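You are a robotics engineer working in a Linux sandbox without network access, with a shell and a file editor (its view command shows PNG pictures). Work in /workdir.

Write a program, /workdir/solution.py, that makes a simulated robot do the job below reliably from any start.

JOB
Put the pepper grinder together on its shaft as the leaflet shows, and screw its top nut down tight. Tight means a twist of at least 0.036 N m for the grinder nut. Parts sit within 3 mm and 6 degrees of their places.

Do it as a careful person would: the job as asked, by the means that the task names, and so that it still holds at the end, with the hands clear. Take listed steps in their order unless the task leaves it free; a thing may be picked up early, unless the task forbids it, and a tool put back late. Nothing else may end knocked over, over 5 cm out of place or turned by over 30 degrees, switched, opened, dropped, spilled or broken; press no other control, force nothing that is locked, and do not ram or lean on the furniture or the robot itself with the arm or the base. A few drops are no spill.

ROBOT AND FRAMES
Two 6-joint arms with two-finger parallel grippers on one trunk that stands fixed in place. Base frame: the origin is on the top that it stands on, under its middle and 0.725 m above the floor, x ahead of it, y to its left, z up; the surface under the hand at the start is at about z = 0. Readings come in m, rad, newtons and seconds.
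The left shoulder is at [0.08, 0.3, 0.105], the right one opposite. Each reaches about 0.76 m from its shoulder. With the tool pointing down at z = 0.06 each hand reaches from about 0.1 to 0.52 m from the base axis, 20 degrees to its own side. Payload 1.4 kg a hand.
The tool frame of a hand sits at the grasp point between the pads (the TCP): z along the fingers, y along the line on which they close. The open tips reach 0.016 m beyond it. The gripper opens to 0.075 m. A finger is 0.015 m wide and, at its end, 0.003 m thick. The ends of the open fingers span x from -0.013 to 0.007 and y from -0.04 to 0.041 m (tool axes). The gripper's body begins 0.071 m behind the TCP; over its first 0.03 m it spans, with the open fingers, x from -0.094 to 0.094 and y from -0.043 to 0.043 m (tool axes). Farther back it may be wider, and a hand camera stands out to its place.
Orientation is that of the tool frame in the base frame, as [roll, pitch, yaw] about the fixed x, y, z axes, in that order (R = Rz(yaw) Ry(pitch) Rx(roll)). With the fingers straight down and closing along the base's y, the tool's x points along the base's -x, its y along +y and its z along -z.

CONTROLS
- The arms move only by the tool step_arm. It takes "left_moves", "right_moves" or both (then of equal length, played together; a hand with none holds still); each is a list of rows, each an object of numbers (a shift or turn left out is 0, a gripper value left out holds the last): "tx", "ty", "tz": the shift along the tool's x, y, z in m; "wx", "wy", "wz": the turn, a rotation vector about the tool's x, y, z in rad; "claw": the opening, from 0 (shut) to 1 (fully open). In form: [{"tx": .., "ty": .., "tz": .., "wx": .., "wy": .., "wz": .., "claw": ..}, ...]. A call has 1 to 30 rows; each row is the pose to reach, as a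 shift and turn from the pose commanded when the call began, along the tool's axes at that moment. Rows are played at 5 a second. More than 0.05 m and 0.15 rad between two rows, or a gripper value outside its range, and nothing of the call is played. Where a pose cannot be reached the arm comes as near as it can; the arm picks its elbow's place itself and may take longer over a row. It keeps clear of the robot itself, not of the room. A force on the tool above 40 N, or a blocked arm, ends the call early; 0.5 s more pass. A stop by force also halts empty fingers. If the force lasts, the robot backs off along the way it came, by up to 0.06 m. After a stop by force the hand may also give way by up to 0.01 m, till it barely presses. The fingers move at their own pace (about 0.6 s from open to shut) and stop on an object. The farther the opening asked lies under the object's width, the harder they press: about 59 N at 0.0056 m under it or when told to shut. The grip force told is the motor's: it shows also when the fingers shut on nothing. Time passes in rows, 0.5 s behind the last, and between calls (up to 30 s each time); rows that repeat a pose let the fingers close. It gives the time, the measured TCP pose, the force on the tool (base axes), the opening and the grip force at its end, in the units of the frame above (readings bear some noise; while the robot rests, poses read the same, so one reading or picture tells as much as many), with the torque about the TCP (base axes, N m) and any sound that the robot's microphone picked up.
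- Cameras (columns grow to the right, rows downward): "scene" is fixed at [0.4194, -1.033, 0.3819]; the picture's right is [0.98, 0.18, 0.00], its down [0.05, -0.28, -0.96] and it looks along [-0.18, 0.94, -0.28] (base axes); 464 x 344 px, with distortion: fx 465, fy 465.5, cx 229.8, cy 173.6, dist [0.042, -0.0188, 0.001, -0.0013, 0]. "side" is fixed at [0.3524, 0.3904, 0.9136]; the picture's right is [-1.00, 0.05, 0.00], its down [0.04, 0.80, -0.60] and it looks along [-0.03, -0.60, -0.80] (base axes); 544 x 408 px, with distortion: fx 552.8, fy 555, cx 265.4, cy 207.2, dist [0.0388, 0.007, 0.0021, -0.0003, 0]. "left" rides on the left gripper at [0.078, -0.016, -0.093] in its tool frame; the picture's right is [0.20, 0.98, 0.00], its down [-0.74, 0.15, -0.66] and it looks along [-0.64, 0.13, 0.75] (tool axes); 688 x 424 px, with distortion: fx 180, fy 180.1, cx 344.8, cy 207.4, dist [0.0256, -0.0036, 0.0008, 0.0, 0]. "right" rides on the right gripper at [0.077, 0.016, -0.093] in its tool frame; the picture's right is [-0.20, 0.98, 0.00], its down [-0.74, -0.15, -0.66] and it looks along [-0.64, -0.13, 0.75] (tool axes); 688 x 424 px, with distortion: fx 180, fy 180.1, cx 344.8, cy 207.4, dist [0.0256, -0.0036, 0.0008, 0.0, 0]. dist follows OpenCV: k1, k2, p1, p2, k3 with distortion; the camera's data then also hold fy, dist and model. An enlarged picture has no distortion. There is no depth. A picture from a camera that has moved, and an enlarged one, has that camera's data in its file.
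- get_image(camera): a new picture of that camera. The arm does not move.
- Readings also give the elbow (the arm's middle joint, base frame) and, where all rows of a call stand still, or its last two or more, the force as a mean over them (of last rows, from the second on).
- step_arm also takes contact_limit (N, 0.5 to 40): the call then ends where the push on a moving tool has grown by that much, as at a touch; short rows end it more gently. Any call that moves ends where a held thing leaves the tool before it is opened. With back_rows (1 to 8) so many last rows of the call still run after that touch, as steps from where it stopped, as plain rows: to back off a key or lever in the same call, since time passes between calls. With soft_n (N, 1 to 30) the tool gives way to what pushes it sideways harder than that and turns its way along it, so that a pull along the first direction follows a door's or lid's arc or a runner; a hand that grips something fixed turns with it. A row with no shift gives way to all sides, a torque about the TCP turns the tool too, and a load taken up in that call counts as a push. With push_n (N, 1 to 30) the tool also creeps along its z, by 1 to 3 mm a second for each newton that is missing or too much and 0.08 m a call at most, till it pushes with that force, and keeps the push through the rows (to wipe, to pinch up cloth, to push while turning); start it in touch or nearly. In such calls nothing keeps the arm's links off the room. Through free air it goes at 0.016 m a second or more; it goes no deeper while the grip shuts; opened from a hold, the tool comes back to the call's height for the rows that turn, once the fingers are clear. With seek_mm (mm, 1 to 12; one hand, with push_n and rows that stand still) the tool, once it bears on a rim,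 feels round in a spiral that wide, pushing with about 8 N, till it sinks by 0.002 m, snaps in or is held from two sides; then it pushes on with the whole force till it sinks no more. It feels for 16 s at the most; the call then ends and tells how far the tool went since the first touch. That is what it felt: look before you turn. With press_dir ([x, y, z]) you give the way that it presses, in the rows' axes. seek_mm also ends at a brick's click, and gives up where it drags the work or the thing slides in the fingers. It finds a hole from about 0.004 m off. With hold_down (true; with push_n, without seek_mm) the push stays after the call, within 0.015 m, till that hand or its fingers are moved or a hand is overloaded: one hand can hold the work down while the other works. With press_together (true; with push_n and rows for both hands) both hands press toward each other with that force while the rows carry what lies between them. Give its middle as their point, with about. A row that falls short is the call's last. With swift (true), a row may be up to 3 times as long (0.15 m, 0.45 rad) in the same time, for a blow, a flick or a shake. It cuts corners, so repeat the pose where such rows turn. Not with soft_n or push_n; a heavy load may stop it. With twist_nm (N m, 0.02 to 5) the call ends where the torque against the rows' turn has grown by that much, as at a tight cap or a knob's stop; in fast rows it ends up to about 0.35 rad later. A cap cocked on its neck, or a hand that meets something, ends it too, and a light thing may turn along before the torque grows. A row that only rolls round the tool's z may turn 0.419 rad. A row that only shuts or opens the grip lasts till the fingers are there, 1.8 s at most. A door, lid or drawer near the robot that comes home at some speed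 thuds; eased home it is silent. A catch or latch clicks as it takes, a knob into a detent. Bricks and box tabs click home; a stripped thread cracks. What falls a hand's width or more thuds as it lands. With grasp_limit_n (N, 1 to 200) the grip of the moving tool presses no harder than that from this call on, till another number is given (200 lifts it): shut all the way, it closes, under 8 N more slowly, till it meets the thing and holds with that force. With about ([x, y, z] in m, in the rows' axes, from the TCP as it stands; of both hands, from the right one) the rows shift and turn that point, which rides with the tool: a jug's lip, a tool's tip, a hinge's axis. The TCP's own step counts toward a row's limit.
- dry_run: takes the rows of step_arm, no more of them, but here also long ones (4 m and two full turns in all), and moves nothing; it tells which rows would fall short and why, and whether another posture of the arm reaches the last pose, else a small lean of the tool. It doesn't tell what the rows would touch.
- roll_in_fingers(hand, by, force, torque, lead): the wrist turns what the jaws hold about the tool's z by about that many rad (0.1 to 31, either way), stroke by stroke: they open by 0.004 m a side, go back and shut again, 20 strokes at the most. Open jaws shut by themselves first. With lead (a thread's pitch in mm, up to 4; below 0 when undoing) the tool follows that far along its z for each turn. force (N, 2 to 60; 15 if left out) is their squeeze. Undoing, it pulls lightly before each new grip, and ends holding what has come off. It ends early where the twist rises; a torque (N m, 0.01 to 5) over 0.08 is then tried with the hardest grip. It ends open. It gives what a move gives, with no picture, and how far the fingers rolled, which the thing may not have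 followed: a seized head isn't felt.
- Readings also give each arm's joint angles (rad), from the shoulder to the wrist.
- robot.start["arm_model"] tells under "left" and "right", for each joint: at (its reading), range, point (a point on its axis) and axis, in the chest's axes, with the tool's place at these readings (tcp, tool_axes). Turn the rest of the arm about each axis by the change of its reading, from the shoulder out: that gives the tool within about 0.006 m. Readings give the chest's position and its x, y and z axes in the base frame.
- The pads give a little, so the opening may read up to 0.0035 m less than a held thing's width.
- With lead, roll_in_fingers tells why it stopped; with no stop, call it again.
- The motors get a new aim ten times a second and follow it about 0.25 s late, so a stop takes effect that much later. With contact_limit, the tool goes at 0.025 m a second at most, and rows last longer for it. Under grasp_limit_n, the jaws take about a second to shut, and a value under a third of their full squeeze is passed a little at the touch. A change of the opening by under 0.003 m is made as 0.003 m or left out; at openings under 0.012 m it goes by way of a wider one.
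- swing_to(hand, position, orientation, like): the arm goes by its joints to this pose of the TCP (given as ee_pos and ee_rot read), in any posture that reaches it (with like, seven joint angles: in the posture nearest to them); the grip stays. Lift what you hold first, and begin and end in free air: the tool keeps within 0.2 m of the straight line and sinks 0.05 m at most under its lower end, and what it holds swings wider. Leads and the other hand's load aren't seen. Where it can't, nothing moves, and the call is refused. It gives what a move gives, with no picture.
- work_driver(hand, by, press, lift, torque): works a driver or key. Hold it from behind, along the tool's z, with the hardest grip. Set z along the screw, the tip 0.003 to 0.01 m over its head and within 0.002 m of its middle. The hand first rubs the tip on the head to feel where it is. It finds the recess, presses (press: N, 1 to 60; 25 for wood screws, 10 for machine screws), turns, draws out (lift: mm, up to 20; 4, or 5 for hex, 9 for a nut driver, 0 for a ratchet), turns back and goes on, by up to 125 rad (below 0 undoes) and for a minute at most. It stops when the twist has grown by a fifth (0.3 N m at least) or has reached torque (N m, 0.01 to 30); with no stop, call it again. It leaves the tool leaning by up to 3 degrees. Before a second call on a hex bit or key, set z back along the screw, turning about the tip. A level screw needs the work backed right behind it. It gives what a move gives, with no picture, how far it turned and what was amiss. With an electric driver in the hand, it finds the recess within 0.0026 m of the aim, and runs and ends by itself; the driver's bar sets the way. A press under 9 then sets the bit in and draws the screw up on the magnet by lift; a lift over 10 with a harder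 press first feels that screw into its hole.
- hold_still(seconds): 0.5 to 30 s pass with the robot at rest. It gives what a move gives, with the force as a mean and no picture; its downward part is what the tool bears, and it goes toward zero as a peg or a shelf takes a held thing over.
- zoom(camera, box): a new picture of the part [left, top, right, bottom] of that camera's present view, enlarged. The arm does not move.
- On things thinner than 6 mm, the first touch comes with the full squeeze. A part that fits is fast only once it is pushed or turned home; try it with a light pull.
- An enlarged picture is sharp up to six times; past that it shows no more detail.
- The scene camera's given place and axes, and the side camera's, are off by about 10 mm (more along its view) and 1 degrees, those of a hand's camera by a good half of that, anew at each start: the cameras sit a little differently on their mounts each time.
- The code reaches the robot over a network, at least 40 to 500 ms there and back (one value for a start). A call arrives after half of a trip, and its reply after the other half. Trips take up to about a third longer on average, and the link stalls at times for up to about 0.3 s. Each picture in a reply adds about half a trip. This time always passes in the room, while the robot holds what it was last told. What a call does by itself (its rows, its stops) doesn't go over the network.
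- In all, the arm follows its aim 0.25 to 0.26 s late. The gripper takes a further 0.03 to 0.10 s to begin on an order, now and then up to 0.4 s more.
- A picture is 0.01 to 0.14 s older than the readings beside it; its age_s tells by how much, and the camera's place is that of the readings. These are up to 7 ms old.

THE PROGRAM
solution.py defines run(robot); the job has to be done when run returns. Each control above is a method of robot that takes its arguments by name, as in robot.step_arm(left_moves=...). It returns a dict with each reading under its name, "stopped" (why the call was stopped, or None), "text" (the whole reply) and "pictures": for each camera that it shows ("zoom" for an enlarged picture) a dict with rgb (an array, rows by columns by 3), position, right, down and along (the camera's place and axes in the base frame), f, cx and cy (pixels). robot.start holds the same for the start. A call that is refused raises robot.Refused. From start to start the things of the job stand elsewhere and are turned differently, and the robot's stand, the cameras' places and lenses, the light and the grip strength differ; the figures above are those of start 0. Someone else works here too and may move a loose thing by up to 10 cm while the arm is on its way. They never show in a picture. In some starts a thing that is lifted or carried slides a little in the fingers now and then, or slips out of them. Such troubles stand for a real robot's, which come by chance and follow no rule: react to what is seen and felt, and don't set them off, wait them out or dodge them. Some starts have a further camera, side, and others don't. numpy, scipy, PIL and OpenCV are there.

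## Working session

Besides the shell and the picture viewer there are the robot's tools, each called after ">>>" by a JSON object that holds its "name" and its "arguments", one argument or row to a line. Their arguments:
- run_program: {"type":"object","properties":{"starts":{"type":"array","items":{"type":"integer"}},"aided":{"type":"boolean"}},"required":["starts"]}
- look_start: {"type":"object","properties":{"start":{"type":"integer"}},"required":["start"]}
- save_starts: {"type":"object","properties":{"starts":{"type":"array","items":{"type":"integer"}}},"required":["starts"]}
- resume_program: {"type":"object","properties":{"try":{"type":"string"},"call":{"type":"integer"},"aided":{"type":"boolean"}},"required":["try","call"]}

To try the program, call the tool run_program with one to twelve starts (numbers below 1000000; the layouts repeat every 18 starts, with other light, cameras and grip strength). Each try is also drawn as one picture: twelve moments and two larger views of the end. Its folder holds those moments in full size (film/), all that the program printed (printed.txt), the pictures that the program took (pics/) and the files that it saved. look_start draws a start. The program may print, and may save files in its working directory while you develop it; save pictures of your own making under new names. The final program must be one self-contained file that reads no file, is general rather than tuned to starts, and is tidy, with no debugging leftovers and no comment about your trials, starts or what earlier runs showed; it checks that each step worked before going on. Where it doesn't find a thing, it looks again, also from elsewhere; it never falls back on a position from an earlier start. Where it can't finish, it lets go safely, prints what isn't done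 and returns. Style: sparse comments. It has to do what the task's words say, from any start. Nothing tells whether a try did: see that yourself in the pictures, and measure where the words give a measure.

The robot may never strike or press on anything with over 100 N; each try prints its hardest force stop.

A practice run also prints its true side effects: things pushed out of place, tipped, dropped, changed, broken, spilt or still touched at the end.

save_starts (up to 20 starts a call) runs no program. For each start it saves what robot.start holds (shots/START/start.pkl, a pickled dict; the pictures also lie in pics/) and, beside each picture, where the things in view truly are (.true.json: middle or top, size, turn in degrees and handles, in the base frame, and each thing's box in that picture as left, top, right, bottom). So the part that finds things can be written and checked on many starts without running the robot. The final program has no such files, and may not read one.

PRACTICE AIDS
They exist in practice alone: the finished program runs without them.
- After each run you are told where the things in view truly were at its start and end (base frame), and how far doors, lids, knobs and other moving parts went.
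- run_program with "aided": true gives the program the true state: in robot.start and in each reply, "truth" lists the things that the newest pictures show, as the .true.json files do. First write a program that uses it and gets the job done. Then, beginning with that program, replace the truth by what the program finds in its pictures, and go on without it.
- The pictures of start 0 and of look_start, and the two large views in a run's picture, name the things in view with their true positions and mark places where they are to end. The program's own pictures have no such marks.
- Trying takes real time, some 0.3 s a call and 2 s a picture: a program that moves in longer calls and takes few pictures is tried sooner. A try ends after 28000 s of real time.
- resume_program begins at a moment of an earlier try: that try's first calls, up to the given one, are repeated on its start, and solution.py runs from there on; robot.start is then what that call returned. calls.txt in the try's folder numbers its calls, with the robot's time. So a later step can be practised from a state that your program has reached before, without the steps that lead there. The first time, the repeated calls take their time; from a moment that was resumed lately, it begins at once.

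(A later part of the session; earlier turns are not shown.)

```bash
cd /workdir; ls; ls dev dev/src; wc dev/src/*
```

```text
__pycache__
dev
pics
runs
shots
solution.py
start0
dev:
build.sh
calib1.py
calib2.py
dbg.py
ds.py
exp1.py
exp2.py
exp3.py
exp4.py
exp5.py
exp6.py
fake.py
geo.pkl
geo1.py
geo2.py
geo3.py
kin.py
m.png
m2.png
m3.png
m_barrel.png
m_collar.png
m_guide.png
m_head.png
m_nut.png
m_ring.png
mem.py
mont.py
old_g1_find.py
ov_left_0.png
ov_left_1.png
ov_right_0.png
ov_right_1.png
ov_scene_0.png
ov_scene_1.png
ov_side_0.png
ov_side_1.png
overview.py
pic.py
prof.py
prof2.py
rec_barrel.pkl
rec_collar.pkl
rec_guide.pkl
rec_head.pkl
rec_nut.pkl
rec_ring.pkl
replay.py
sets.pkl
sol.py
src
sub.py
t1.py
t10.py
t11.py
t12.py
t13.py
t13b.py
t14.py
t15.py
t16.py
t17.py
t2.py
t20.py
t3.py
t4.py
t5.py
t6.py
t7.py
t8.py
t9.py
t9b.py
ws.py
xjob.py
xlib.py
xrun.py

dev/src:
a_base.py
b_shapes.py
c_parts.py
d_vision.py
e_arm.py
f_space.py
g0_board.py
g1_find.py
g_scene.py
h_plan.py
i_job.py
  103   398  2774 dev/src/a_base.py
  154   973  7603 dev/src/b_shapes.py
   61   504  3583 dev/src/c_parts.py
  233  1516 12136 dev/src/d_vision.py
  226  1422 11476 dev/src/e_arm.py
   95   629  5179 dev/src/f_space.py
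   61   371  2998 dev/src/g0_board.py
  112   764  6008 dev/src/g1_find.py
  375  2279 19405 dev/src/g_scene.py
  164  1043  8437 dev/src/h_plan.py
  391  1878 17035 dev/src/i_job.py
 1975 11777 96634 total
Foot is LOOSE (rubber pad 2mm, disc top z=.026). Cone grasp+in-hand fit work (run 009). lean>45 hides the disc from the camera.
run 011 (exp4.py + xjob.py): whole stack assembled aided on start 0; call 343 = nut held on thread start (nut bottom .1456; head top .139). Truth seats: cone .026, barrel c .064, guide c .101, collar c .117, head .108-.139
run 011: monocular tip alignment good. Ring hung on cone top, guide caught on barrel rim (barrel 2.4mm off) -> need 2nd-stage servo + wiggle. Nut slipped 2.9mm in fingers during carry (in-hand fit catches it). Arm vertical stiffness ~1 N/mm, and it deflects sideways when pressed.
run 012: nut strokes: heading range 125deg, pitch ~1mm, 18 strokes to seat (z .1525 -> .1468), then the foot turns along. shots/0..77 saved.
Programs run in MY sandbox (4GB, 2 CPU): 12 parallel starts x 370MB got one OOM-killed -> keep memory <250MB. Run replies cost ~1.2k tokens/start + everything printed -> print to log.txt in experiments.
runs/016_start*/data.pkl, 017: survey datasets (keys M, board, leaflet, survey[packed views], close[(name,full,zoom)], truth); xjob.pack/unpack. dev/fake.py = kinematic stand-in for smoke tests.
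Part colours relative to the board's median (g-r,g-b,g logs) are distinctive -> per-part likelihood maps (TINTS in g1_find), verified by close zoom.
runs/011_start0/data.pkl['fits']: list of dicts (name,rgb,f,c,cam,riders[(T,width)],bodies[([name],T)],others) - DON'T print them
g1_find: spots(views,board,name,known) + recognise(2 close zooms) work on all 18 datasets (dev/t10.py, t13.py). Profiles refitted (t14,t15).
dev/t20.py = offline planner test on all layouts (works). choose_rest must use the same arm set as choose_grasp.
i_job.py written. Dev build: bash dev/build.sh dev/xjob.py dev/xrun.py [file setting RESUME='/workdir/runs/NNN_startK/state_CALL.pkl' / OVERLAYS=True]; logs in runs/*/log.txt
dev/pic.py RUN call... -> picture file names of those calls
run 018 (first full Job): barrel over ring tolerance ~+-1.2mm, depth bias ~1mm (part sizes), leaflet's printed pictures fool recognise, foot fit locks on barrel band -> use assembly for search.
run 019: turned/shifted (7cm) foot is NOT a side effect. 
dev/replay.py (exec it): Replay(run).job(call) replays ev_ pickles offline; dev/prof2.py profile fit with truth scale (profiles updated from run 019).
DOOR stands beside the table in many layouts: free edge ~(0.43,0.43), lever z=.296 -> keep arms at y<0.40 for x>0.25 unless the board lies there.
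```

```bash
cd /workdir; cat dev/src/i_job.py
```

```text
# The heights at which a part on its way down has to find an opening (the first is the shaft's tip), as lifts above its seat.
GATES = {name: [height - SEAT[name] for height in heights] for name, heights in dict(
    cone=(0.136,), ring=(0.136, 0.033), barrel=(0.136, 0.031, SEAT["barrel"]), guide=(0.136, 0.0893),
    collar=(0.136,), head=(0.136, 0.12, 0.1118), nut=(0.136,)).items()}
PECKS = np.array([(0, 0), (0, 0), (-1.2, 0), (1.2, 0), (0, 0), (0, 1.2), (0, -1.2), (-2.4, 0), (2.4, 0)]) * MM
THREAD_START = 0.0062
NUT_OPENING = 0.028
TIGHTENING = 3.0
CARRY_GRIP, TURN_GRIP, FIRM_GRIP = 35, 10, 13


class Job:
    """Does, step by step, whatever is due by what has been seen."""

    def __init__(self, robot):
        self.scene = Scene(robot)
        self.planners = {name: Planner(self.scene, name) for name in ORDER}
        self.todo = list(ORDER)
        self.overlooked = []
        self.gripped = 0.0
        self.tightened = 0.0
        self.upset = False

    @property
    def arm(self):
        return self.scene.arm

    def step(self):
        scene, name = self.scene, self.todo[0]
        lost = [n for n in scene.missing() if n in ("foot", name) or n not in self.overlooked]
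        if self.upset:
            self.recover()
        elif lost:
            self.overlooked.append(lost[0])
            scene.find(lost[0], thorough=lost[0] in ("foot", name))
        elif self.arm.load:
            self.place(name)
        elif name in scene.loose:
            self.pick(name, scene.loose[name], self.planners[name].choose_grasp)
            self.move(shifted(self.arm.tool, 0.04 * UP))
            scene.see_load()
        elif name == "nut":
            self.screw()
        else:
            self.check(name)

    def may_move(self, T):
        return self.scene.space(self.arm, without=self.todo[0]).allows(self.arm.line(T))

    def move(self, T, speed=0.015, exact=False):
        if not self.may_move(T):
            raise Trouble("the hand has no room to move")
        if self.arm.move(T, speed, rest=1):
            raise Trouble("the arm was stopped")
        if exact:
            self.arm.settle(T)
        self.feel_load()

    def feel_load(self):
        if self.arm.load and self.arm.width < self.gripped - 0.005:
            raise Trouble("the part has slipped out of the fingers")

    # --- taking and setting down

    def choose(self, name, chooser):
        """The grip that the chooser likes, with the working arm if that will do, else with either."""
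        scene = self.scene
        score, arm, grip = chooser([scene.arm])
        if score < FAIR:
            scene.use(scene.other(scene.arm))
            scene.park()
            score, arm, grip = chooser(scene.arms)
        if score <= 0:
            if name in scene.loose:
                scene.forget(name, scene.loose[name].at)
            raise Trouble(f"there is no way to grip the {name}")
        scene.use(arm)
        return grip

    def track(self, name, part, doubt):
        """Measures a part's pose from where the hand is; forgets the part if it is gone."""
        scene, seen = self.scene, part.copy()
        view = scene.picture(around(part, 0.008))
        if follow(view, seen, spread(doubt, doubt, doubt / 2, [1.5 * DEG] * 3), scene.standing(name)) < 0.35:
            if name in scene.loose:
                scene.forget(name, part.at)
            raise Trouble(f"the {name} is not where it was")
        part.T = seen.T

    def reach_for(self, name, part, grip, width):
        """Brings the open fingers round a part, looking at it on the way."""
        scene, arm = self.scene, self.arm
        arm.set_claw(width)
        scene.travel(backed(part.T @ grip, standoff(name)))
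        scene.look()
        self.track(name, part, 0.003)
        self.move(part.T @ grip, 0.012)
        self.track(name, part, 0.0015)
        if not self.may_move(part.T @ grip):
            raise Trouble("the hand has no room to move")
        arm.settle(part.T @ grip)

    def close_on(self, name, force):
        arm = self.arm
        arm.set_claw(0, grasp_limit_n=force)
        if abs(arm.width - 2 * SHAPES[name].radius + 0.002) > 0.004:
            raise Trouble(f"the fingers have not closed on the {name}")
        self.gripped = arm.width

    def pick(self, name, part, chooser):
        grip = self.choose(name, chooser)
        self.reach_for(name, part, grip, opening(name))
        self.close_on(name, CARRY_GRIP)
        self.arm.load = Estimate(inv(self.arm.tool) @ part.T, None, part.shape)
        self.scene.loose.pop(name, None)
        self.scene.stack.pop(name, None)

    def let_go(self, name):
        """Opens the fingers and draws them back."""
        arm = self.arm
        arm.set_claw(opening(name))
        arm.load = None
        arm.play([arm.q], rest=1)
        far = standoff(name) + 0.005
        ways = [shifted(backed(arm.tool, far * k), far * (1 - k) * UP) for k in (1, 0.5, 0)]
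        arm.move(next(filter(self.may_move, ways), ways[0]), 0.015, rest=1)

    def set_down(self, name):
        scene, arm = self.scene, self.arm
        rest = self.planners[name].choose_rest(arm)
        if rest is None:
            raise Trouble(f"there is no place to set the {name} down")
        scene.travel(shifted(rest, 0.035 * UP) @ inv(arm.load.T))
        scene.look()
        scene.see_load()
        held = arm.held
        self.move(shifted(arm.tool, np.r_[rest[:2, 3], BOARD_TOP + depth_of(held.shape, held.axis)] - held.at), 0.008, True)
        scene.forget(name, arm.held.at)
        self.let_go(name)

    # --- threading on the shaft

    def place(self, name):
        score, grip, slide = self.planners[name].choose_mount(self.arm)
        if score < 0.03:
            return self.set_down(name)
        self.scene.travel(self.scene.seat(name, GATES[name][0] + 0.022) @ grip)
        self.feel_load()
        self.scene.look()
        self.watch()
        self.lower(name, slide)

    def aim(self, name, lift, aside=0.0):
        """The tool pose, with the present heading, that holds the part's underside so high above its seat."""
        held, under = self.arm.held, -SHAPES[name].height / 2 * UP
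        R = held.T[:3, :3]
        if angle(held.axis, UP) > DEG:
            R = turn_between(held.axis, UP) @ R
        return pose(R, apply(self.scene.seat(name, lift), under) + aside - R @ under) @ inv(self.arm.load.T)

    def steer(self, name, lift, aside=0.0):
        for k in range(6):
            T = self.aim(name, lift, aside)
            if np.abs(offset(T, self.arm.tool) / ([0.4 * MM, 0.4 * MM, 0.8 * MM] + [DEG] * 3)).max() < 1:
                break
            self.move(T, 0.01)

    def lift(self, name):
        return self.arm.held.at[2] - self.scene.seat(name)[2, 3]

    def watch(self):
        """Measures the held part and the foot from one posture."""
        if not self.scene.see_foot(self.scene.see_load()):
            self.lose_foot()

    def lose_foot(self):
        self.scene.forget("foot", self.scene.foot.at * [1, 1, 0])
        raise Trouble("the foot is not where it was")

    def line_up(self, name, lift, aside):
        for _ in range(3):
            if angle(self.arm.held.axis, UP) > 8 * DEG and lift < min(GATES[name][0], 0.03):
                raise Trouble(f"the {name} has swung in the fingers")
            self.steer(name, lift, aside)
            self.watch()
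            if np.linalg.norm(offset(self.arm.tool, self.aim(name, lift, aside))[:3]) < 1.5 * MM:
                return self.steer(name, lift, aside)

    def pass_gate(self, name, gate, slide):
        """Lowers the part through an opening; where it catches, lifts it and tries a little to the side."""
        scene, arm, low = self.scene, self.arm, max(gate - 0.0045, slide)
        enough = gate - 1.4 * MM if name == "nut" else low + 2 * MM
        over_ring = name == "barrel" and gate == GATES[name][1]
        for peck in PECKS[:3 if name == "guide" and gate < GATES[name][0] else None]:
            ahead = unit(arm.camera().axis * [1, 1, 0])
            aside = peck[0] * ahead + peck[1] * np.cross(UP, ahead)
            if over_ring:
                aside += (scene.mounted()["ring"].at - scene.foot.at) * [1, 1, 0]
            self.line_up(name, gate + 0.002, aside)
            self.move(self.aim(name, low, aside), 0.002)
            if self.lift(name) > enough - 0.8 * MM:
                self.watch()
            if self.lift(name) < enough:
                return
            self.move(shifted(arm.tool, (gate + 0.004 - low) * UP), 0.004)
        raise Trouble(f"the {name} does not go down")

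    def lower(self, name, slide):
        """Takes the held part down the shaft and lets it go there."""
        scene, arm = self.scene, self.arm
        for gate in GATES[name]:
            if gate < self.lift(name) + 0.002:
                self.pass_gate(name, gate, slide)
        if name == "nut":
            self.orbit(arm.tool, arm.held.at, -1, 0.002)
        else:
            self.move(self.aim(name, slide), 0.01)
            self.steer(name, slide)
        self.feel_load()
        scene.stack[name] = seated(name, THREAD_START * (name == "nut"))
        self.let_go(name)

    def measure(self, name):
        """How far a part on the shaft is above its seat, beside it and aslant."""
        scene, lifts = self.scene, [0] + [gate for gate in GATES[name] if 0 < gate < 0.045]
        middle = Estimate(scene.seat(name, max(lifts) / 2), None, SHAPES[name])
        there, seen = np.linalg.norm(self.arm.tool[:3, 3] - middle.at) < 0.12, False
        for attempt in range(3):
            if attempt or not there:
                scene.approach(middle.at, middle.shape.bound, [self.arm.camera().at], 0.4)
            scene.look()
            seen = scene.see_foot(doubtful=name)
            if not seen:
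                continue
            view = scene.picture(around(middle, 0.006 + max(lifts) / 2))
            parts = [Estimate(scene.seat(name, lift), None, middle.shape) for lift in lifts]
            shares = [follow(view, part, spread(0.0015, 0.0015, 0.003, [3 * DEG] * 3), scene.standing(name)) for part in parts]
            if max(shares) > 0.42:
                part = parts[np.argmax(shares)]
                scene.stack[name] = inv(scene.foot.T) @ pose(turn_between(UP, part.axis), part.at)
                off = part.at - scene.seat(name)[:3, 3]
                return off[2], np.linalg.norm(off[:2]), angle(part.axis, UP)
        if not seen:
            self.lose_foot()
        scene.forget(name, scene.foot.at * [1, 1, 0])
        raise Trouble(f"the {name} is not on the shaft")

    def check(self, name):
        """Ticks off a part that sits at its place; else takes it again and seats it."""
        scene, planner = self.scene, self.planners[name]
        above, beside, aslant = self.measure(name)
        if above < 2 * MM and aslant < 4 * DEG and (name != "barrel" or beside < (1.6 + 0.4 * planner.setbacks) * MM):
            play = scene.stack[name][:3, 3] * [0.7, 0.7, 0] * (name in ("ring", "barrel"))
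            scene.stack[name] = shifted(seated(name), play)
            self.todo.remove(name)
            return
        planner.setbacks += 1
        if name == "guide" and planner.setbacks % 2 and above < 0.015:
            self.todo.insert(0, "barrel")
        self.reseat(self.todo[0])

    def reseat(self, name):
        planner = self.planners[name]
        self.pick(name, self.scene.mounted()[name], planner.choose_regrip)
        self.move(shifted(self.arm.tool, 0.003 * UP))
        self.lower(name, planner.rate_mounts(self.arm, inv(self.arm.load.T)[None])[1][0])

    # --- the nut

    def orbit(self, T, centre, sense, press=0.0):
        """Turns from this tool pose about the upright through centre, as far as the arm can. Returns the angle."""
        arm, turns = self.arm, np.arange(1, 30) * 0.1
        path = pose(about(2, sense * turns), centre) @ pose(p=-centre) @ T
        score = rate(self.scene.space(arm, NUT_OPENING, without="nut"), path[None])
        good = np.flatnonzero(score[:np.argmin(np.r_[score > 0.05, False])] > 0.4)
        count = good[-1] + 1 if len(good) else 0
        if count and arm.play(arm.joints_for(shifted(path[:count], -press * UP)), rest=1):
            raise Trouble("the arm was stopped at the nut")
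        return 0.1 * count

    def screw(self):
        """Ticks off the nut if it is down and tight; else sets it straight or runs it down."""
        above, _, aslant = self.measure("nut")
        if self.tightened > TIGHTENING and above < 2 * MM:
            self.todo.remove("nut")
        elif above > THREAD_START + 2 * MM or above > THREAD_START - MM and aslant > 6 * DEG:
            self.planners["nut"].setbacks += 1
            self.reseat("nut")
        else:
            self.run_down()

    def run_down(self):
        """Turns the nut, stroke by stroke, till it sinks no more; then on, pressing the foot against the board."""
        nut = self.scene.mounted()["nut"]
        nut.T = pose(p=nut.at)
        grip = self.choose("nut", self.planners["nut"].choose_regrip)
        arm, lean = self.arm, angle(grip[:3, 2], -UP)
        self.reach_for("nut", nut, grip, NUT_OPENING)
        gaps, turned = [], 0.0

        def square():
            closing = arm.tool[:3, 1]
            return pose(p=nut.at) @ holds("nut", np.arctan2(-closing[0], closing[1]), lean)

        while True:
            self.orbit(square(), nut.at, 1)
            gap = self.see_nut(nut)
            before = [old for at, old in gaps if at < turned - 6]
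            stalled = bool(before) and before[-1] - gap < 0.4 * MM
            gaps.append((turned, gap))
            if stalled and gap > 1.5 * MM or turned > 80:
                raise Trouble("the nut does not run down its thread")
            firm = stalled or self.tightened > 0
            arm.settle(square(), 0.7 * MM, 2)
            self.close_on("nut", FIRM_GRIP if firm else TURN_GRIP)
            press = 0.0045 if firm else min(0.0018 + 0.0007 * self.planners["nut"].setbacks, 0.004)
            stroke = self.orbit(arm.tool, nut.at, -1, press)
            arm.set_claw(NUT_OPENING)
            if stroke < 0.3:
                raise Trouble("the arm has no room to turn the nut")
            turned += stroke
            self.tightened += stroke * firm
            if self.tightened > TIGHTENING:
                break
        self.move(square())
        self.let_go("nut")

    def see_nut(self, nut):
        """Follows the nut and the stack under it. Returns the nut's height above its seat on the head."""
        scene, head = self.scene, self.scene.mounted()["head"]
        view = scene.picture(np.r_[around(nut, 0.008), around(head, 0.002)])
        before = nut.at
        if follow(view, nut, spread(0.003, 0.003, 0.001, [0.5 * DEG] * 3), [head]) < 0.35:
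            raise Trouble("the nut is not where it was")
        nut.T = pose(p=nut.at)
        scene.foot.T = shifted(scene.foot.T, (nut.at - scene.foot.at) * [1, 1, 0])
        head = scene.mounted()["head"]
        follow(view, head, spread([0.001] * 3, [DEG] * 3), [nut])
        scene.stack["nut"] = inv(scene.foot.T) @ nut.T
        return nut.at[2] - head.at[2] - (seated("nut") - seated("head"))[2, 3]

    # --- setbacks and the end

    def recover(self):
        """Frees the hand, unless it holds a part in the open."""
        scene, arm, name = self.scene, self.arm, self.todo[0]
        self.upset = False
        arm.play([arm.q], rest=2)
        pinch = apply(arm.tool, PINCH)
        axis = scene.last_seen.get("foot", np.zeros(3)) if scene.foot is None else scene.foot.at
        at_shaft = np.linalg.norm((pinch - axis)[:2]) < 0.02
        if arm.load:
            threaded = at_shaft and arm.held.at[2] - arm.load.shape.height / 2 < BOARD_TOP + SHAFT.height - MM
            if arm.width > self.gripped - 0.005 and not threaded:
                return
            if at_shaft:
                scene.stack[name] = seated(name)
            else:
                scene.forget(name, pinch * [1, 1, 0])
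        if arm.load or at_shaft or pinch[2] < 0.065:
            self.let_go(name)

    def finish(self):
        """Sets down what is still held and takes the hand away."""
        if self.upset:
            self.recover()
        if self.arm.load:
            self.set_down(self.todo[0])
        self.arm.set_claw(OPENING)
        self.scene.park()


def run(robot):
    job = Job(robot)
    try:
        job.scene.begin()
        for _ in range(200):
            if not job.todo or job.planners[job.todo[0]].setbacks > 9:
                break
            try:
                job.step()
            except (Trouble, robot.Refused) as trouble:
                print(f"Setback: {trouble}")
                job.planners[job.todo[0]].setbacks += 1
                job.upset = True
        job.finish()
    except (Trouble, robot.Refused) as trouble:
        print(f"Stopped: {trouble}")
    print("Not done: " + ", ".join(job.todo) if job.todo else "The grinder is put together and its nut is tight.")
```

```bash
cd /workdir; cat dev/src/g_scene.py; cat dev/src/c_parts.py
```

```text
LOOK_ALIKE = dict(head="barrel", barrel="head", cone="nut", nut="cone")


def hand_poses(headings, leans):
    """Turns of the tool with its fingers leaning forward from straight down and closing level."""
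    return about(2, headings) @ about(1, np.pi - leans)


def seated(name, lift=0.0):
    """The pose, in the foot's frame, of a part at its place or so much above it."""
    return pose(p=[0, 0, SEAT[name] + lift + (SHAPES[name].height - SHAFT.height) / 2])


def around(body, extra):
    """The corners of a box round a body."""
    r, h = body.shape.radius + extra, body.shape.height / 2 + extra
    return apply(body.T, box((-r, r), (-r, r), (-h, h)))


class Scene:
    """What is known of the things on the table, and the looking that keeps it true."""

    def __init__(self, robot):
        self.robot = robot
        self.random = np.random.default_rng(0)
        self.arms = [Arm(robot, side) for side in ("right", "left")]
        self.board = self.leaflet = self.foot = None
        self.loose, self.last_seen = {}, {}
        self.stack = {}  # the poses of the parts on the shaft, in the foot's frame
        self.views = []

    def begin(self):
        """Finds board and leaflet in the first pictures, then looks over the table."""
        bodies = [self.body_of(arm) for arm in self.arms] + [Estimate(np.eye(4), None, POST)]
        views = [self.view(arm, arm.camera(), arm.lens) for arm in self.arms]
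        views += [View(picture, Estimate(camera_pose(picture), spread([0.015] * 3, [DEG] * 3)), bodies)
                  for name, picture in self.robot.start["pictures"].items() if name not in ("right", "left")]
        self.board = find_board(views)
        first = [view for view in views if support(view, self.board)[0] > 0.4]
        if not first:
            raise Trouble("the board is not in sight")
        for arm, view in zip(self.arms, views):
            if view in first:
                arm.learn(view.camera)
        self.leaflet = find_leaflet(first, self.board)
        self.survey(self.area(0.07), 6)
        self.leaflet.T = find_leaflet(first + self.views, self.board).T

    # --- where things are

    def mounted(self):
        if self.foot is None:
            return {}
        return {name: Estimate(self.foot.T @ T, None, SHAPES[name]) for name, T in self.stack.items()}

    def standing(self, without=None):
        things = {**self.loose, **self.mounted(), "foot": self.foot}
        return [thing for name, thing in things.items() if thing is not None and name != without]

    def missing(self):
        known = [*self.loose, *self.stack] + ["foot"] * (self.foot is not None)
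        return [name for name in ("foot", "guide", "head", "barrel", "ring", "cone", "collar", "nut")
                if name not in known and SHAPES[name] not in [arm.load.shape for arm in self.arms if arm.load]]

    def forget(self, name, place):
        """Notes that a part is no longer where it was."""
        self.last_seen[name], self.views = place, []
        self.loose.pop(name, None)
        self.stack.pop(name, None)
        if name == "foot":
            self.foot = None

    def body_of(self, arm):
        return Estimate(np.eye(4), None, Balls(*arm.balls(arm.q, arm.width, coarse=True)))

    def other(self, arm):
        return self.arms[arm is self.arms[0]]

    def post(self, arm):
        return Estimate(pose(p=arm.errors[:3]), None, POST)

    def disc(self):
        return Estimate(self.foot.T @ pose(p=[0, 0, (DISC.height - SHAFT.height) / 2]), None, DISC)

    def assembly(self, T, cov, doubtful=()):
        """The foot with the parts on it; the doubtful ones only block the sight."""
        names = sorted(self.stack, key=lambda name: name in doubtful)
        pieces = [SHAPES["foot"]] + [Placed(SHAPES[name], self.stack[name]) for name in names]
        return Estimate(T, cov, Union(pieces, 1 + sum(name not in doubtful for name in names)))

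    def seat(self, name, lift=0.0):
        return self.foot.T @ seated(name, lift)

    def area(self, beyond):
        """Points on the table, up to so far beyond the board."""
        xs, ys = (np.arange(-reach, reach + 1e-6, 0.03) for reach in BOARD_HALF + beyond)
        points = apply(self.board.T, grid(xs, ys, 0.02).reshape(-1, 3))
        return points[self.within_reach(points)]

    def within_reach(self, points):
        x, y, _ = apply(inv(self.leaflet.T), points).T
        near = np.min([np.linalg.norm(points - arm.foot, axis=1) for arm in self.arms], 0) < 0.7
        return near & ((np.abs(x) > 0.21) | (y < 0)) & (BESIDE_TABLE.distance(points) > 0.04) & (points[:, 0] > -0.08)

    # --- getting about

    def space(self, arm, width=None, load=None, without=None, floor=0.0):
        doubt = (0,) if self.arms[0].calibrated else (-0.06, 0.06)
        bodies = [(Estimate(self.leaflet.T @ pose(p=[x, 0, 0]), None, LEAFLET), 0.004) for x in doubt]
        bodies += [(self.board, 0), (self.post(arm), 0.015), (self.body_of(self.other(arm)), 0.03),
                   (Estimate(np.eye(4), None, BESIDE_TABLE), 0.001)]
        bodies += [(part, 0.003) for name, part in self.loose.items() if name != without]
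        bodies += [(part, 0) for name, part in self.mounted().items() if name != without]
        if self.foot is not None:
            bodies += [(self.disc(), 0), (Estimate(self.foot.T, None, SHAFT), 0)]
        sides = min(-0.46, apply(self.board.T, BOARD.corners)[:, 1].min() - 0.17), 0.46
        return Space(arm, bodies, floor, sides, arm.width if width is None else width, load)

    def way(self):
        """The space for free moves: above whatever may stand on the table unnoticed."""
        return self.space(self.arm, load=self.arm.load, floor=0.15 if self.foot is None else 0.09)

    def drive(self, corners):
        arm = self.arm
        for corner in corners:
            if arm.swing(corner, rest=int(corner is corners[-1])):
                raise Trouble("the arm was stopped on its way")
            if np.abs(offset(arm.tool, arm.tool_at(corner)) / ([0.02] * 3 + [0.12] * 3)).max() > 1:
                raise Trouble("the arm fell short on its way")

    def go_to_any(self, postures, margin=0.025):
        """Takes the working arm to the first of these postures that there is a way to."""
        for room in (margin, margin / 2):
            for q in postures[:4]:
                corners = self.way().route(q, room)
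                if corners is not None:
                    self.drive(corners)
                    return True
        return False

    def travel(self, T):
        if not self.go_to_any([self.arm.joints_for(T)]):
            raise Trouble("there is no clear way for the arm")

    def park(self):
        """Folds the working arm up over its base."""
        arm = self.arm
        q = self.random.uniform([-1.2, -0.3, 1.2, 0.9, 0, 0], [1.2, 0.3, 2.0, 1.45, 0, 0], (300, 6))
        room = np.minimum(self.way().clearance(q), 0.05)
        away = np.linalg.norm((arm.tool_at(q)[:, :3, 3] - self.board.at) * [1, 1, 0.5], axis=1)
        if not self.go_to_any(q[np.argsort(-10 * room - away)]):
            raise Trouble("no place to put the arm away")

    def use(self, arm):
        if arm is not self.arm:
            self.park()
            self.arm = arm
        if not arm.calibrated:
            self.survey(self.area(0.0), 5)

    # --- looking

    def picture(self, points=None):
        """A new view of the working hand's camera: the whole picture, or enlarged round these points."""
        arm, camera = self.arm, self.arm.camera()
        if points is None:
            return self.view(arm, camera, self.robot.get_image(camera=arm.side)["pictures"][arm.side])
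        local, lens = apply(inv(camera.T), points), arm.lens
        flat = local[:, :2] / np.maximum(local[:, 2:], 0.02)
        bulge = 1 + lens["dist"][0] * (flat ** 2).sum(1, keepdims=True)
        pixels = [lens["cx"], lens["cy"]] + lens["f"] * flat * bulge
        size = np.array(lens["rgb"].shape[1::-1])
        half = size * np.clip((np.ptp(pixels, axis=0) / size).max(), 1 / 6, 0.9) / 2
        middle = np.clip((pixels.min(0) + pixels.max(0)) / 2, half, size - half)
        frame = [int(round(x)) for x in np.r_[middle - half, middle + half]]
        return self.view(arm, camera, self.robot.zoom(camera=arm.side, box=frame)["pictures"]["zoom"])

    def view(self, arm, camera, picture):
        blockers = [self.body_of(self.other(arm)), self.post(arm)] + [self.leaflet] * (self.leaflet is not None)
        riders = [Estimate(inv(arm.eye()), None, gripper_shape(arm.width, 0.0006))]
        if arm.load:
            riders.append(Estimate(inv(arm.eye()) @ arm.load.T, None, arm.load.shape))
        return View(picture, camera, blockers, riders)

    def look(self):
        """Takes a whole picture and corrects the working arm by the board's edges in it."""
        view = self.picture()
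        doubt = view.f[0] * np.sqrt(view.camera.cov.diagonal()[3:].max())
        fit([view], [self.board], [r for r in (30, 20, 12, 8) if r < 6 * doubt + 4] + [5, 3, 2, 2], self.standing())
        if support(view, self.board, self.standing())[0] > 0.4:
            self.arm.learn(view.camera)
        else:
            view.camera = self.arm.camera()
        return view

    def see_load(self):
        """Measures how the held part sits in the fingers, where it may have slid or swung. Returns the view."""
        arm, shape = self.arm, self.arm.load.shape
        view = self.picture(np.r_[around(arm.held, 0.006), [arm.held.at - (shape.height / 2 + 0.03) * UP]])
        rider, others = view.riders.pop(), self.standing()
        pinch = view.camera.T @ inv(arm.eye()) @ pose(p=PINCH)
        slips = [(slide, swing) for slide in np.arange(0, min(shape.height, 0.04), 0.007) for swing in (0, 14, -14)]
        tries = []
        for slide, swing in [(0, 0)] + slips + [(0, 30), (0, -30)]:
            swung = pinch @ pose(about(1, swing * DEG)) @ pose(p=-PINCH) @ arm.load.T
            held = Estimate(shifted(swung, -slide * UP), None, shape)
            for doubt in (3, 1)[not tries:]:
                follow(view, held, doubt ** 2 * spread([1.5 * MM] * 3, [3 * DEG] * 3), others)
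            share, count = support(view, held, others)
            tries.append((share * min(count / 60, 1) - 0.04 * bool(tries), held))
            if tries[-1][0] > 0.65:
                break
        share, held = max(tries, key=lambda pair: pair[0])
        if share < 0.38:
            raise Trouble("the part is not to be seen between the fingers")
        rider.T = inv(view.camera.T) @ held.T
        arm.load.T = arm.eye() @ rider.T
        view.riders.append(rider)
        return view

    def see_foot(self, *more, doubtful=None):
        """Fits the foot, with what is on it, and the camera to a new picture and these. False if it is gone."""
        mounted, loose = self.mounted(), list(self.loose.values())
        if "guide" in mounted and doubtful != "guide":
            marks, doubtful = [mounted[name] for name in ORDER[3:] if name in mounted], (doubtful, *ORDER[:3])
        else:
            marks, doubtful = [self.disc(), *mounted.values()], (doubtful,)
        views, tries = [self.picture(np.vstack([around(mark, 0.008) for mark in marks])), *more], []
        self.arm.cov[BASE, BASE] += spread([0.3 * MM, 0.3 * MM, MM], [0.05 * DEG] * 3)
        for doubt in (0.0007, 0.006):
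            camera, cov = self.arm.camera(), self.foot.cov + spread(doubt, doubt, [0] * 4)
            whole, prior = self.assembly(self.foot.T, cov), camera.cov
            for view in views:
                view.camera = camera
            search(views[0], whole, loose)
            fit(views[:1], [whole], (6, 4), loose)
            sure, camera.cov = self.assembly(whole.T, cov, doubtful), prior
            fit(views, [sure], (6, 4, 3, 2, 2), loose)
            shares, counts = np.array([support(view, sure, loose) for view in views]).T
            tries.append((shares @ counts / (counts.sum() + 10), sure, camera))
            if tries[-1][0] > 0.6:
                break
        share, sure, camera = max(tries, key=lambda found: found[0])
        if share > 0.4:
            self.foot = Estimate(sure.T, sure.cov, self.foot.shape)
            self.arm.learn(camera)
        return share > 0.4

    def viewpoints(self, aims, ranges, margin, count):
        """Clear postures from which the camera looks at one of the aims from within these ranges."""
        arm, draw, aims = self.arm, self.random.uniform, self.random.choice(np.atleast_2d(aims), count)
        out = np.arctan2(aims[:, 1] - arm.foot[1], aims[:, 0] - arm.foot[0])
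        R = hand_poses(out + draw(-1.5, 1.5, count), draw(-0.3, 0.9, count))
        sight = unit(np.c_[draw(-0.4, 0, count), draw(-0.3, 0.3, count), np.ones(count)])
        local = arm.eye()[:3, 3] + sight * draw(*ranges, count)[:, None]
        q = arm.joints_for(pose(R, aims - (R @ local[..., None])[..., 0]))
        q = q[arm.slack(q) > 0.12]
        return q[self.way().clearance(q) > margin] if len(q) else q

    def sights(self, q, points):
        """How well each point would show from each posture: about 1 from 0.3 m straight above."""
        tools = self.arm.tool_at(q)
        eyes = apply(tools, self.arm.eye()[:3, 3])[:, None]
        x, y, z = np.moveaxis((points - eyes) @ tools[:, :3, :3], -1, 0)
        seen = (x > -0.65 * z) & (x < 0.1 * z) & (np.abs(y) < 1.1 * z)
        walls = [Estimate(self.leaflet.T, None, LEAFLET), self.body_of(self.other(self.arm))]
        tall = [Estimate(part.T, None, Balls(np.outer([-0.4, 0, 0.4], UP) * part.shape.height, part.shape.radius + 0.003))
                for part in self.standing("foot")]
        for body in walls + tall:
            seen &= ~body.shape.hides(apply(inv(body.T), points), apply(inv(body.T), eyes))
        distance = np.linalg.norm(points - eyes, axis=2)
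        return seen * np.minimum(0.3 / distance, 1.2) ** 2 * (eyes - points)[..., 2] / distance

    def survey(self, area, count):
        """Looks over these points of the table from several sides."""
        unseen, been, self.views = np.ones(len(area)), [self.arm.q], self.views[-6:]
        for _ in range(count):
            q = self.viewpoints(area[unseen > np.median(unseen) - 1e-9], (0.22, 0.42), 0.035, 1000)[:120]
            if not len(q):
                continue
            novelty = np.min([np.linalg.norm(q - b, axis=1) for b in been], 0)
            if self.go_to_any(q[np.argsort(-(self.sights(q, area) * unseen).sum(1) * np.minimum(novelty, 1.0))], 0.03):
                been.append(self.arm.q)
                self.views.append(self.look())
                unseen *= np.exp(-1.5 * self.sights(self.arm.q[None], area)[0])
        self.arm.calibrated |= count > 0

    def approach(self, point, size, eyes=(), slope=0.72):
        """Goes where the camera sees this point closely, and from another side than these eyes did."""
        q = self.viewpoints(point, (0.16, 0.45), 0.027, 2000)
        if not len(q):
            return False
        rays = self.arm.camera_at(q)[:, :3, 3] - point
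        score = np.minimum(0.2 / np.linalg.norm(rays, axis=1), 1) * np.exp(-((unit(rays)[:, 2] - slope) / 0.3) ** 2)
        score *= (self.sights(q, point + size * directions(8) * [0.8, 0.8, 0.2]) > 0).mean(1) ** 3 + 1e-3
        for eye in eyes:
            score *= np.minimum(np.arccos(unit(rays) @ unit(eye - point)), 0.8)
        return self.go_to_any(q[np.argsort(-score)])

    def close_views(self, name, point):
        """Enlarged views from two sides of what has the part's colour near this point."""
        views, size = [], (DISC if name == "foot" else SHAPES[name]).bound
        while len(views) < 2 and self.approach(point, size, [view.camera.at for view in views]):
            whole = self.look()
            places = self.spots([whole], name)
            if not views and not (np.linalg.norm((places - point)[:, :2], axis=1) < 0.02 + size).any():
                break
            views.append(self.picture(point + (0.025 + size) * directions(30) + [0, 0, 0.02 * (name == "foot")]))
        return views

    def fixtures(self):
        bases = [Estimate(pose(p=arm.foot + arm.errors[:3]), None, ARM_BASE) for arm in self.arms]
        return [Estimate(self.leaflet.T, None, LEAFLET), self.post(self.arm), *bases]

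    def spots(self, views, name):
        colour = "barrel" if name == "foot" and "barrel" in self.stack else name
        places = spots(views, self.board, colour, self.fixtures() + self.standing())
        return places[self.within_reach(places)]

    def inspect(self, name, point):
        """Looks closely at a point, and notes the part, or the one like it, if it is there."""
        views = self.close_views(name, point)
        if len(views) < 2:
            return
        if name == "foot":
            tries = []
            for first in views:
                foot = self.assembly(pose(p=[*point[:2], BOARD_TOP + SHAFT.height / 2]), None)
                follow(first, foot, spread(0.012, 0.012, [0] * 4), self.standing())
                tries.append((min(follow(view, foot, spread(0.003, 0.003, [0] * 4), self.standing()) for view in views), foot))
            share, foot = max(tries, key=lambda pair: pair[0])
            if share > 0.35:
                self.foot = Estimate(foot.T, spread(0.002, 0.002, [0] * 4), SHAPES[name])
            return
        others = [self.board, *self.standing()]
        for _ in range(2):
            found = {n: recognise(views, self.board, n, point, others) for n in (name, LOOK_ALIKE.get(name))
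                     if n in self.missing()}
            best = max(found, key=lambda n: found[n][1])
            part, share = found[best]
            if share > 0.6 or np.linalg.norm((part.at - point)[:2]) < 0.004:
                break
            point = np.r_[part.at[:2], point[2]]
        if best in ALIKE_ENDS and part.axis[2] < 0:
            part.T = part.T @ pose(about(0, np.pi))
        rest = rest_of(self.board, part)
        free = min(thing.shape.distance(apply(inv(thing.T), part.at)) for thing in self.fixtures()) > 0.003
        if free and share > (0.5 if rest is None else 0.42):
            part.T = pose(level_frame(part.axis), part.at) if rest is None else rest
            self.loose[best] = part

    def find(self, name, thorough):
        """Looks for a part in the views at hand, then round its last place, then ever farther and with both hands."""
        wide = self.area(0.22)
        near = wide[np.linalg.norm(wide - self.last_seen.get(name, wide[0] + 9), axis=1) < 0.14]
        rounds = [(self.arm, near, 0), (self.arm, near, 2), (self.arm, self.area(0.08), 5)]
        if thorough:
            rounds += [(self.arm, wide, 8)] + [(self.other(self.arm), wide, 6)] * (self.arm.load is None)
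        tried = []
        for arm, area, count in rounds:
            if count and not len(area):
                continue
            self.use(arm)
            self.survey(area, count)
            places = self.spots(self.views, name)[:6]
            fresh = [p for p in places if sum(np.linalg.norm(p - old) < 0.012 for old in tried) < 1 + (count > 5)]
            for point in fresh[:4]:
                tried.append(point)
                self.inspect(name, point)
                if name not in self.missing():
                    return
        raise Trouble(f"the {name} was not found")


SHAPES = {
    "cone": Lathe([(3.54, 0), (12, 0), (12, 8), (9, 19), (3.54, 19)]),
    "ring": Lathe([(13.8, 0), (17.6, 0), (18.75, 1.15), (18.75, 15.82), (17.6, 16.97), (13.8, 16.97), (12.62, 15.82),
                   (12.62, 1.15)]),
    "barrel": Lathe([(20.2, 0), (25.87, 0), (27.19, 4.75), (27.1, 11.96), (25.8, 27.2), (25.37, 37.7), (25.14, 49.25),
                     (26.24, 69.8), (25.24, 74.75), (20.2, 74.8)], bands=(2, 3)),
    "guide": Lathe([(3.4, 0), (17.6, 0), (18.7, 1.1), (18.7, 9.45), (23.88, 9.45), (23.88, 15.3), (23.3, 15.9), (3.4, 15.9)]),
    "collar": Lathe([(4.0, 0), (7.3, 0), (7.86, 0.55), (7.86, 15.35), (7.3, 15.9), (4.0, 15.9), (3.35, 15.25), (3.35, 0.65)]),
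    "head": Lathe([(8.5, 0), (22, 0), (25.8, 4.75), (26.9, 11.4), (24.95, 20.6), (18.9, 27.6), (11, 30.7), (3.25, 30.8),
                   (3.25, 16), (8.5, 16)]),
    "nut": Lathe([(3.2, 0), (8.9, 0), (8.9, 10.4), (8.9, 13.4), (5.9, 16.4), (0, 16.4), (0, 12), (3.2, 12)], bands=(2,)),
    "foot": Lathe([(0, 0), (28, 0), (28, 2), (29, 2), (29, 13), (28, 14), (2.95, 14), (2.95, 134.5), (1.4, 136), (0, 136)]),
}

ORDER = ("cone", "ring", "barrel", "guide", "collar", "head", "nut")
DISC = Lathe([(0, 0), (29, 0), (29, 14), (0, 14)])
SHAFT = Lathe([(0, 0), (3, 0), (3, 136), (0, 136)])
# How high above the foot's underside each part's underside sits, and where along the part it is held.
SEAT = dict(cone=0.0141, ring=0.014, barrel=0.0141, guide=0.08, collar=0.0959, head=0.096, nut=0.1274)
HELD_AT = dict(cone=0.0078, ring=0.0084, barrel=0.032, guide=0.0135, collar=0.008, head=0.011, nut=0.0082)

BOARD_TOP = 0.012
BOARD_HALF = np.array([0.22, 0.15])
BOARD = Hull(box((-0.22, 0.22), (-0.15, 0.15), (0.0015, 0.0105))
             + box((-0.2185, 0.2185), (-0.1485, 0.1485), (0, BOARD_TOP)))
SHEET = Hull(box((-0.21, 0.21), (0,), (0,)) + box((-0.21, 0.21), (0.146,), (0.265,))
             + box((-0.21, 0.21), (0.148,), (0.264,)) + box((-0.21, 0.21), (0.002,), (0,)))
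LEAFLET = Hull(box((-0.21, 0.21), (0, 0.193), (0,)) + box((-0.21, 0.21), (0.144, 0.15), (0.265,)))

# A finger's cross-sections in the tool frame, in mm: z, its back edge's x, its thickness.
FINGER = np.array([(16, -5, 3), (-10, -28, 7), (-29, -52, 14), (-40, -93, 18), (-48, -93, 21), (-70, -93, 21)]) * MM
FINGER_FRONT = 6.5 * MM
OPENING = 0.075
PINCH = np.array([0.002, 0, 0.0125])
PALM = Hull(box((-0.094, 0.008), (-0.043, 0.043), (-0.062, -0.2)))


def gripper_shape(width, grow=0.0):
    pieces = [Hull([corner for z, back, thick in FINGER[k:k + 2]
                    for corner in box((back - grow, FINGER_FRONT + grow),
                                      side * (width / 2 + np.array([-grow / 3, thick + grow])), (z + grow,))])
              for k in range(len(FINGER) - 1) for side in (-1, 1)]
    return Union(pieces + [PALM], drawn=2)


def finger_balls():
    """Balls (x, distance from the inner face, z, radius) that fill a finger."""
    balls = []
    for z in np.array([14.5, 11, 7, 2, -4, -11, -19, -28, -38, -50, -62]) * MM:
        back, thick = (np.interp(-z, -FINGER[:, 0], FINGER[:, k]) for k in (1, 2))
        r = thick / 2
        count = int(np.ceil((FINGER_FRONT - back - 2 * r) / max(2.2 * r, 0.007))) + 1
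        balls += [(x, r, z, r) for x in np.linspace(back + r, FINGER_FRONT - r, count)]
    return np.array(balls)


FINGER_BALLS = finger_balls()
PALM_BALLS = np.array([(*p, 0.016) for p in box(np.linspace(-0.079, -0.008, 5), np.linspace(-0.028, 0.028, 4), (-0.08,))]
                      + [(-0.044, 0, z, 0.032) for z in (-0.11, -0.135, -0.165)] + [(-0.082, 0, -0.1, 0.018)])
```

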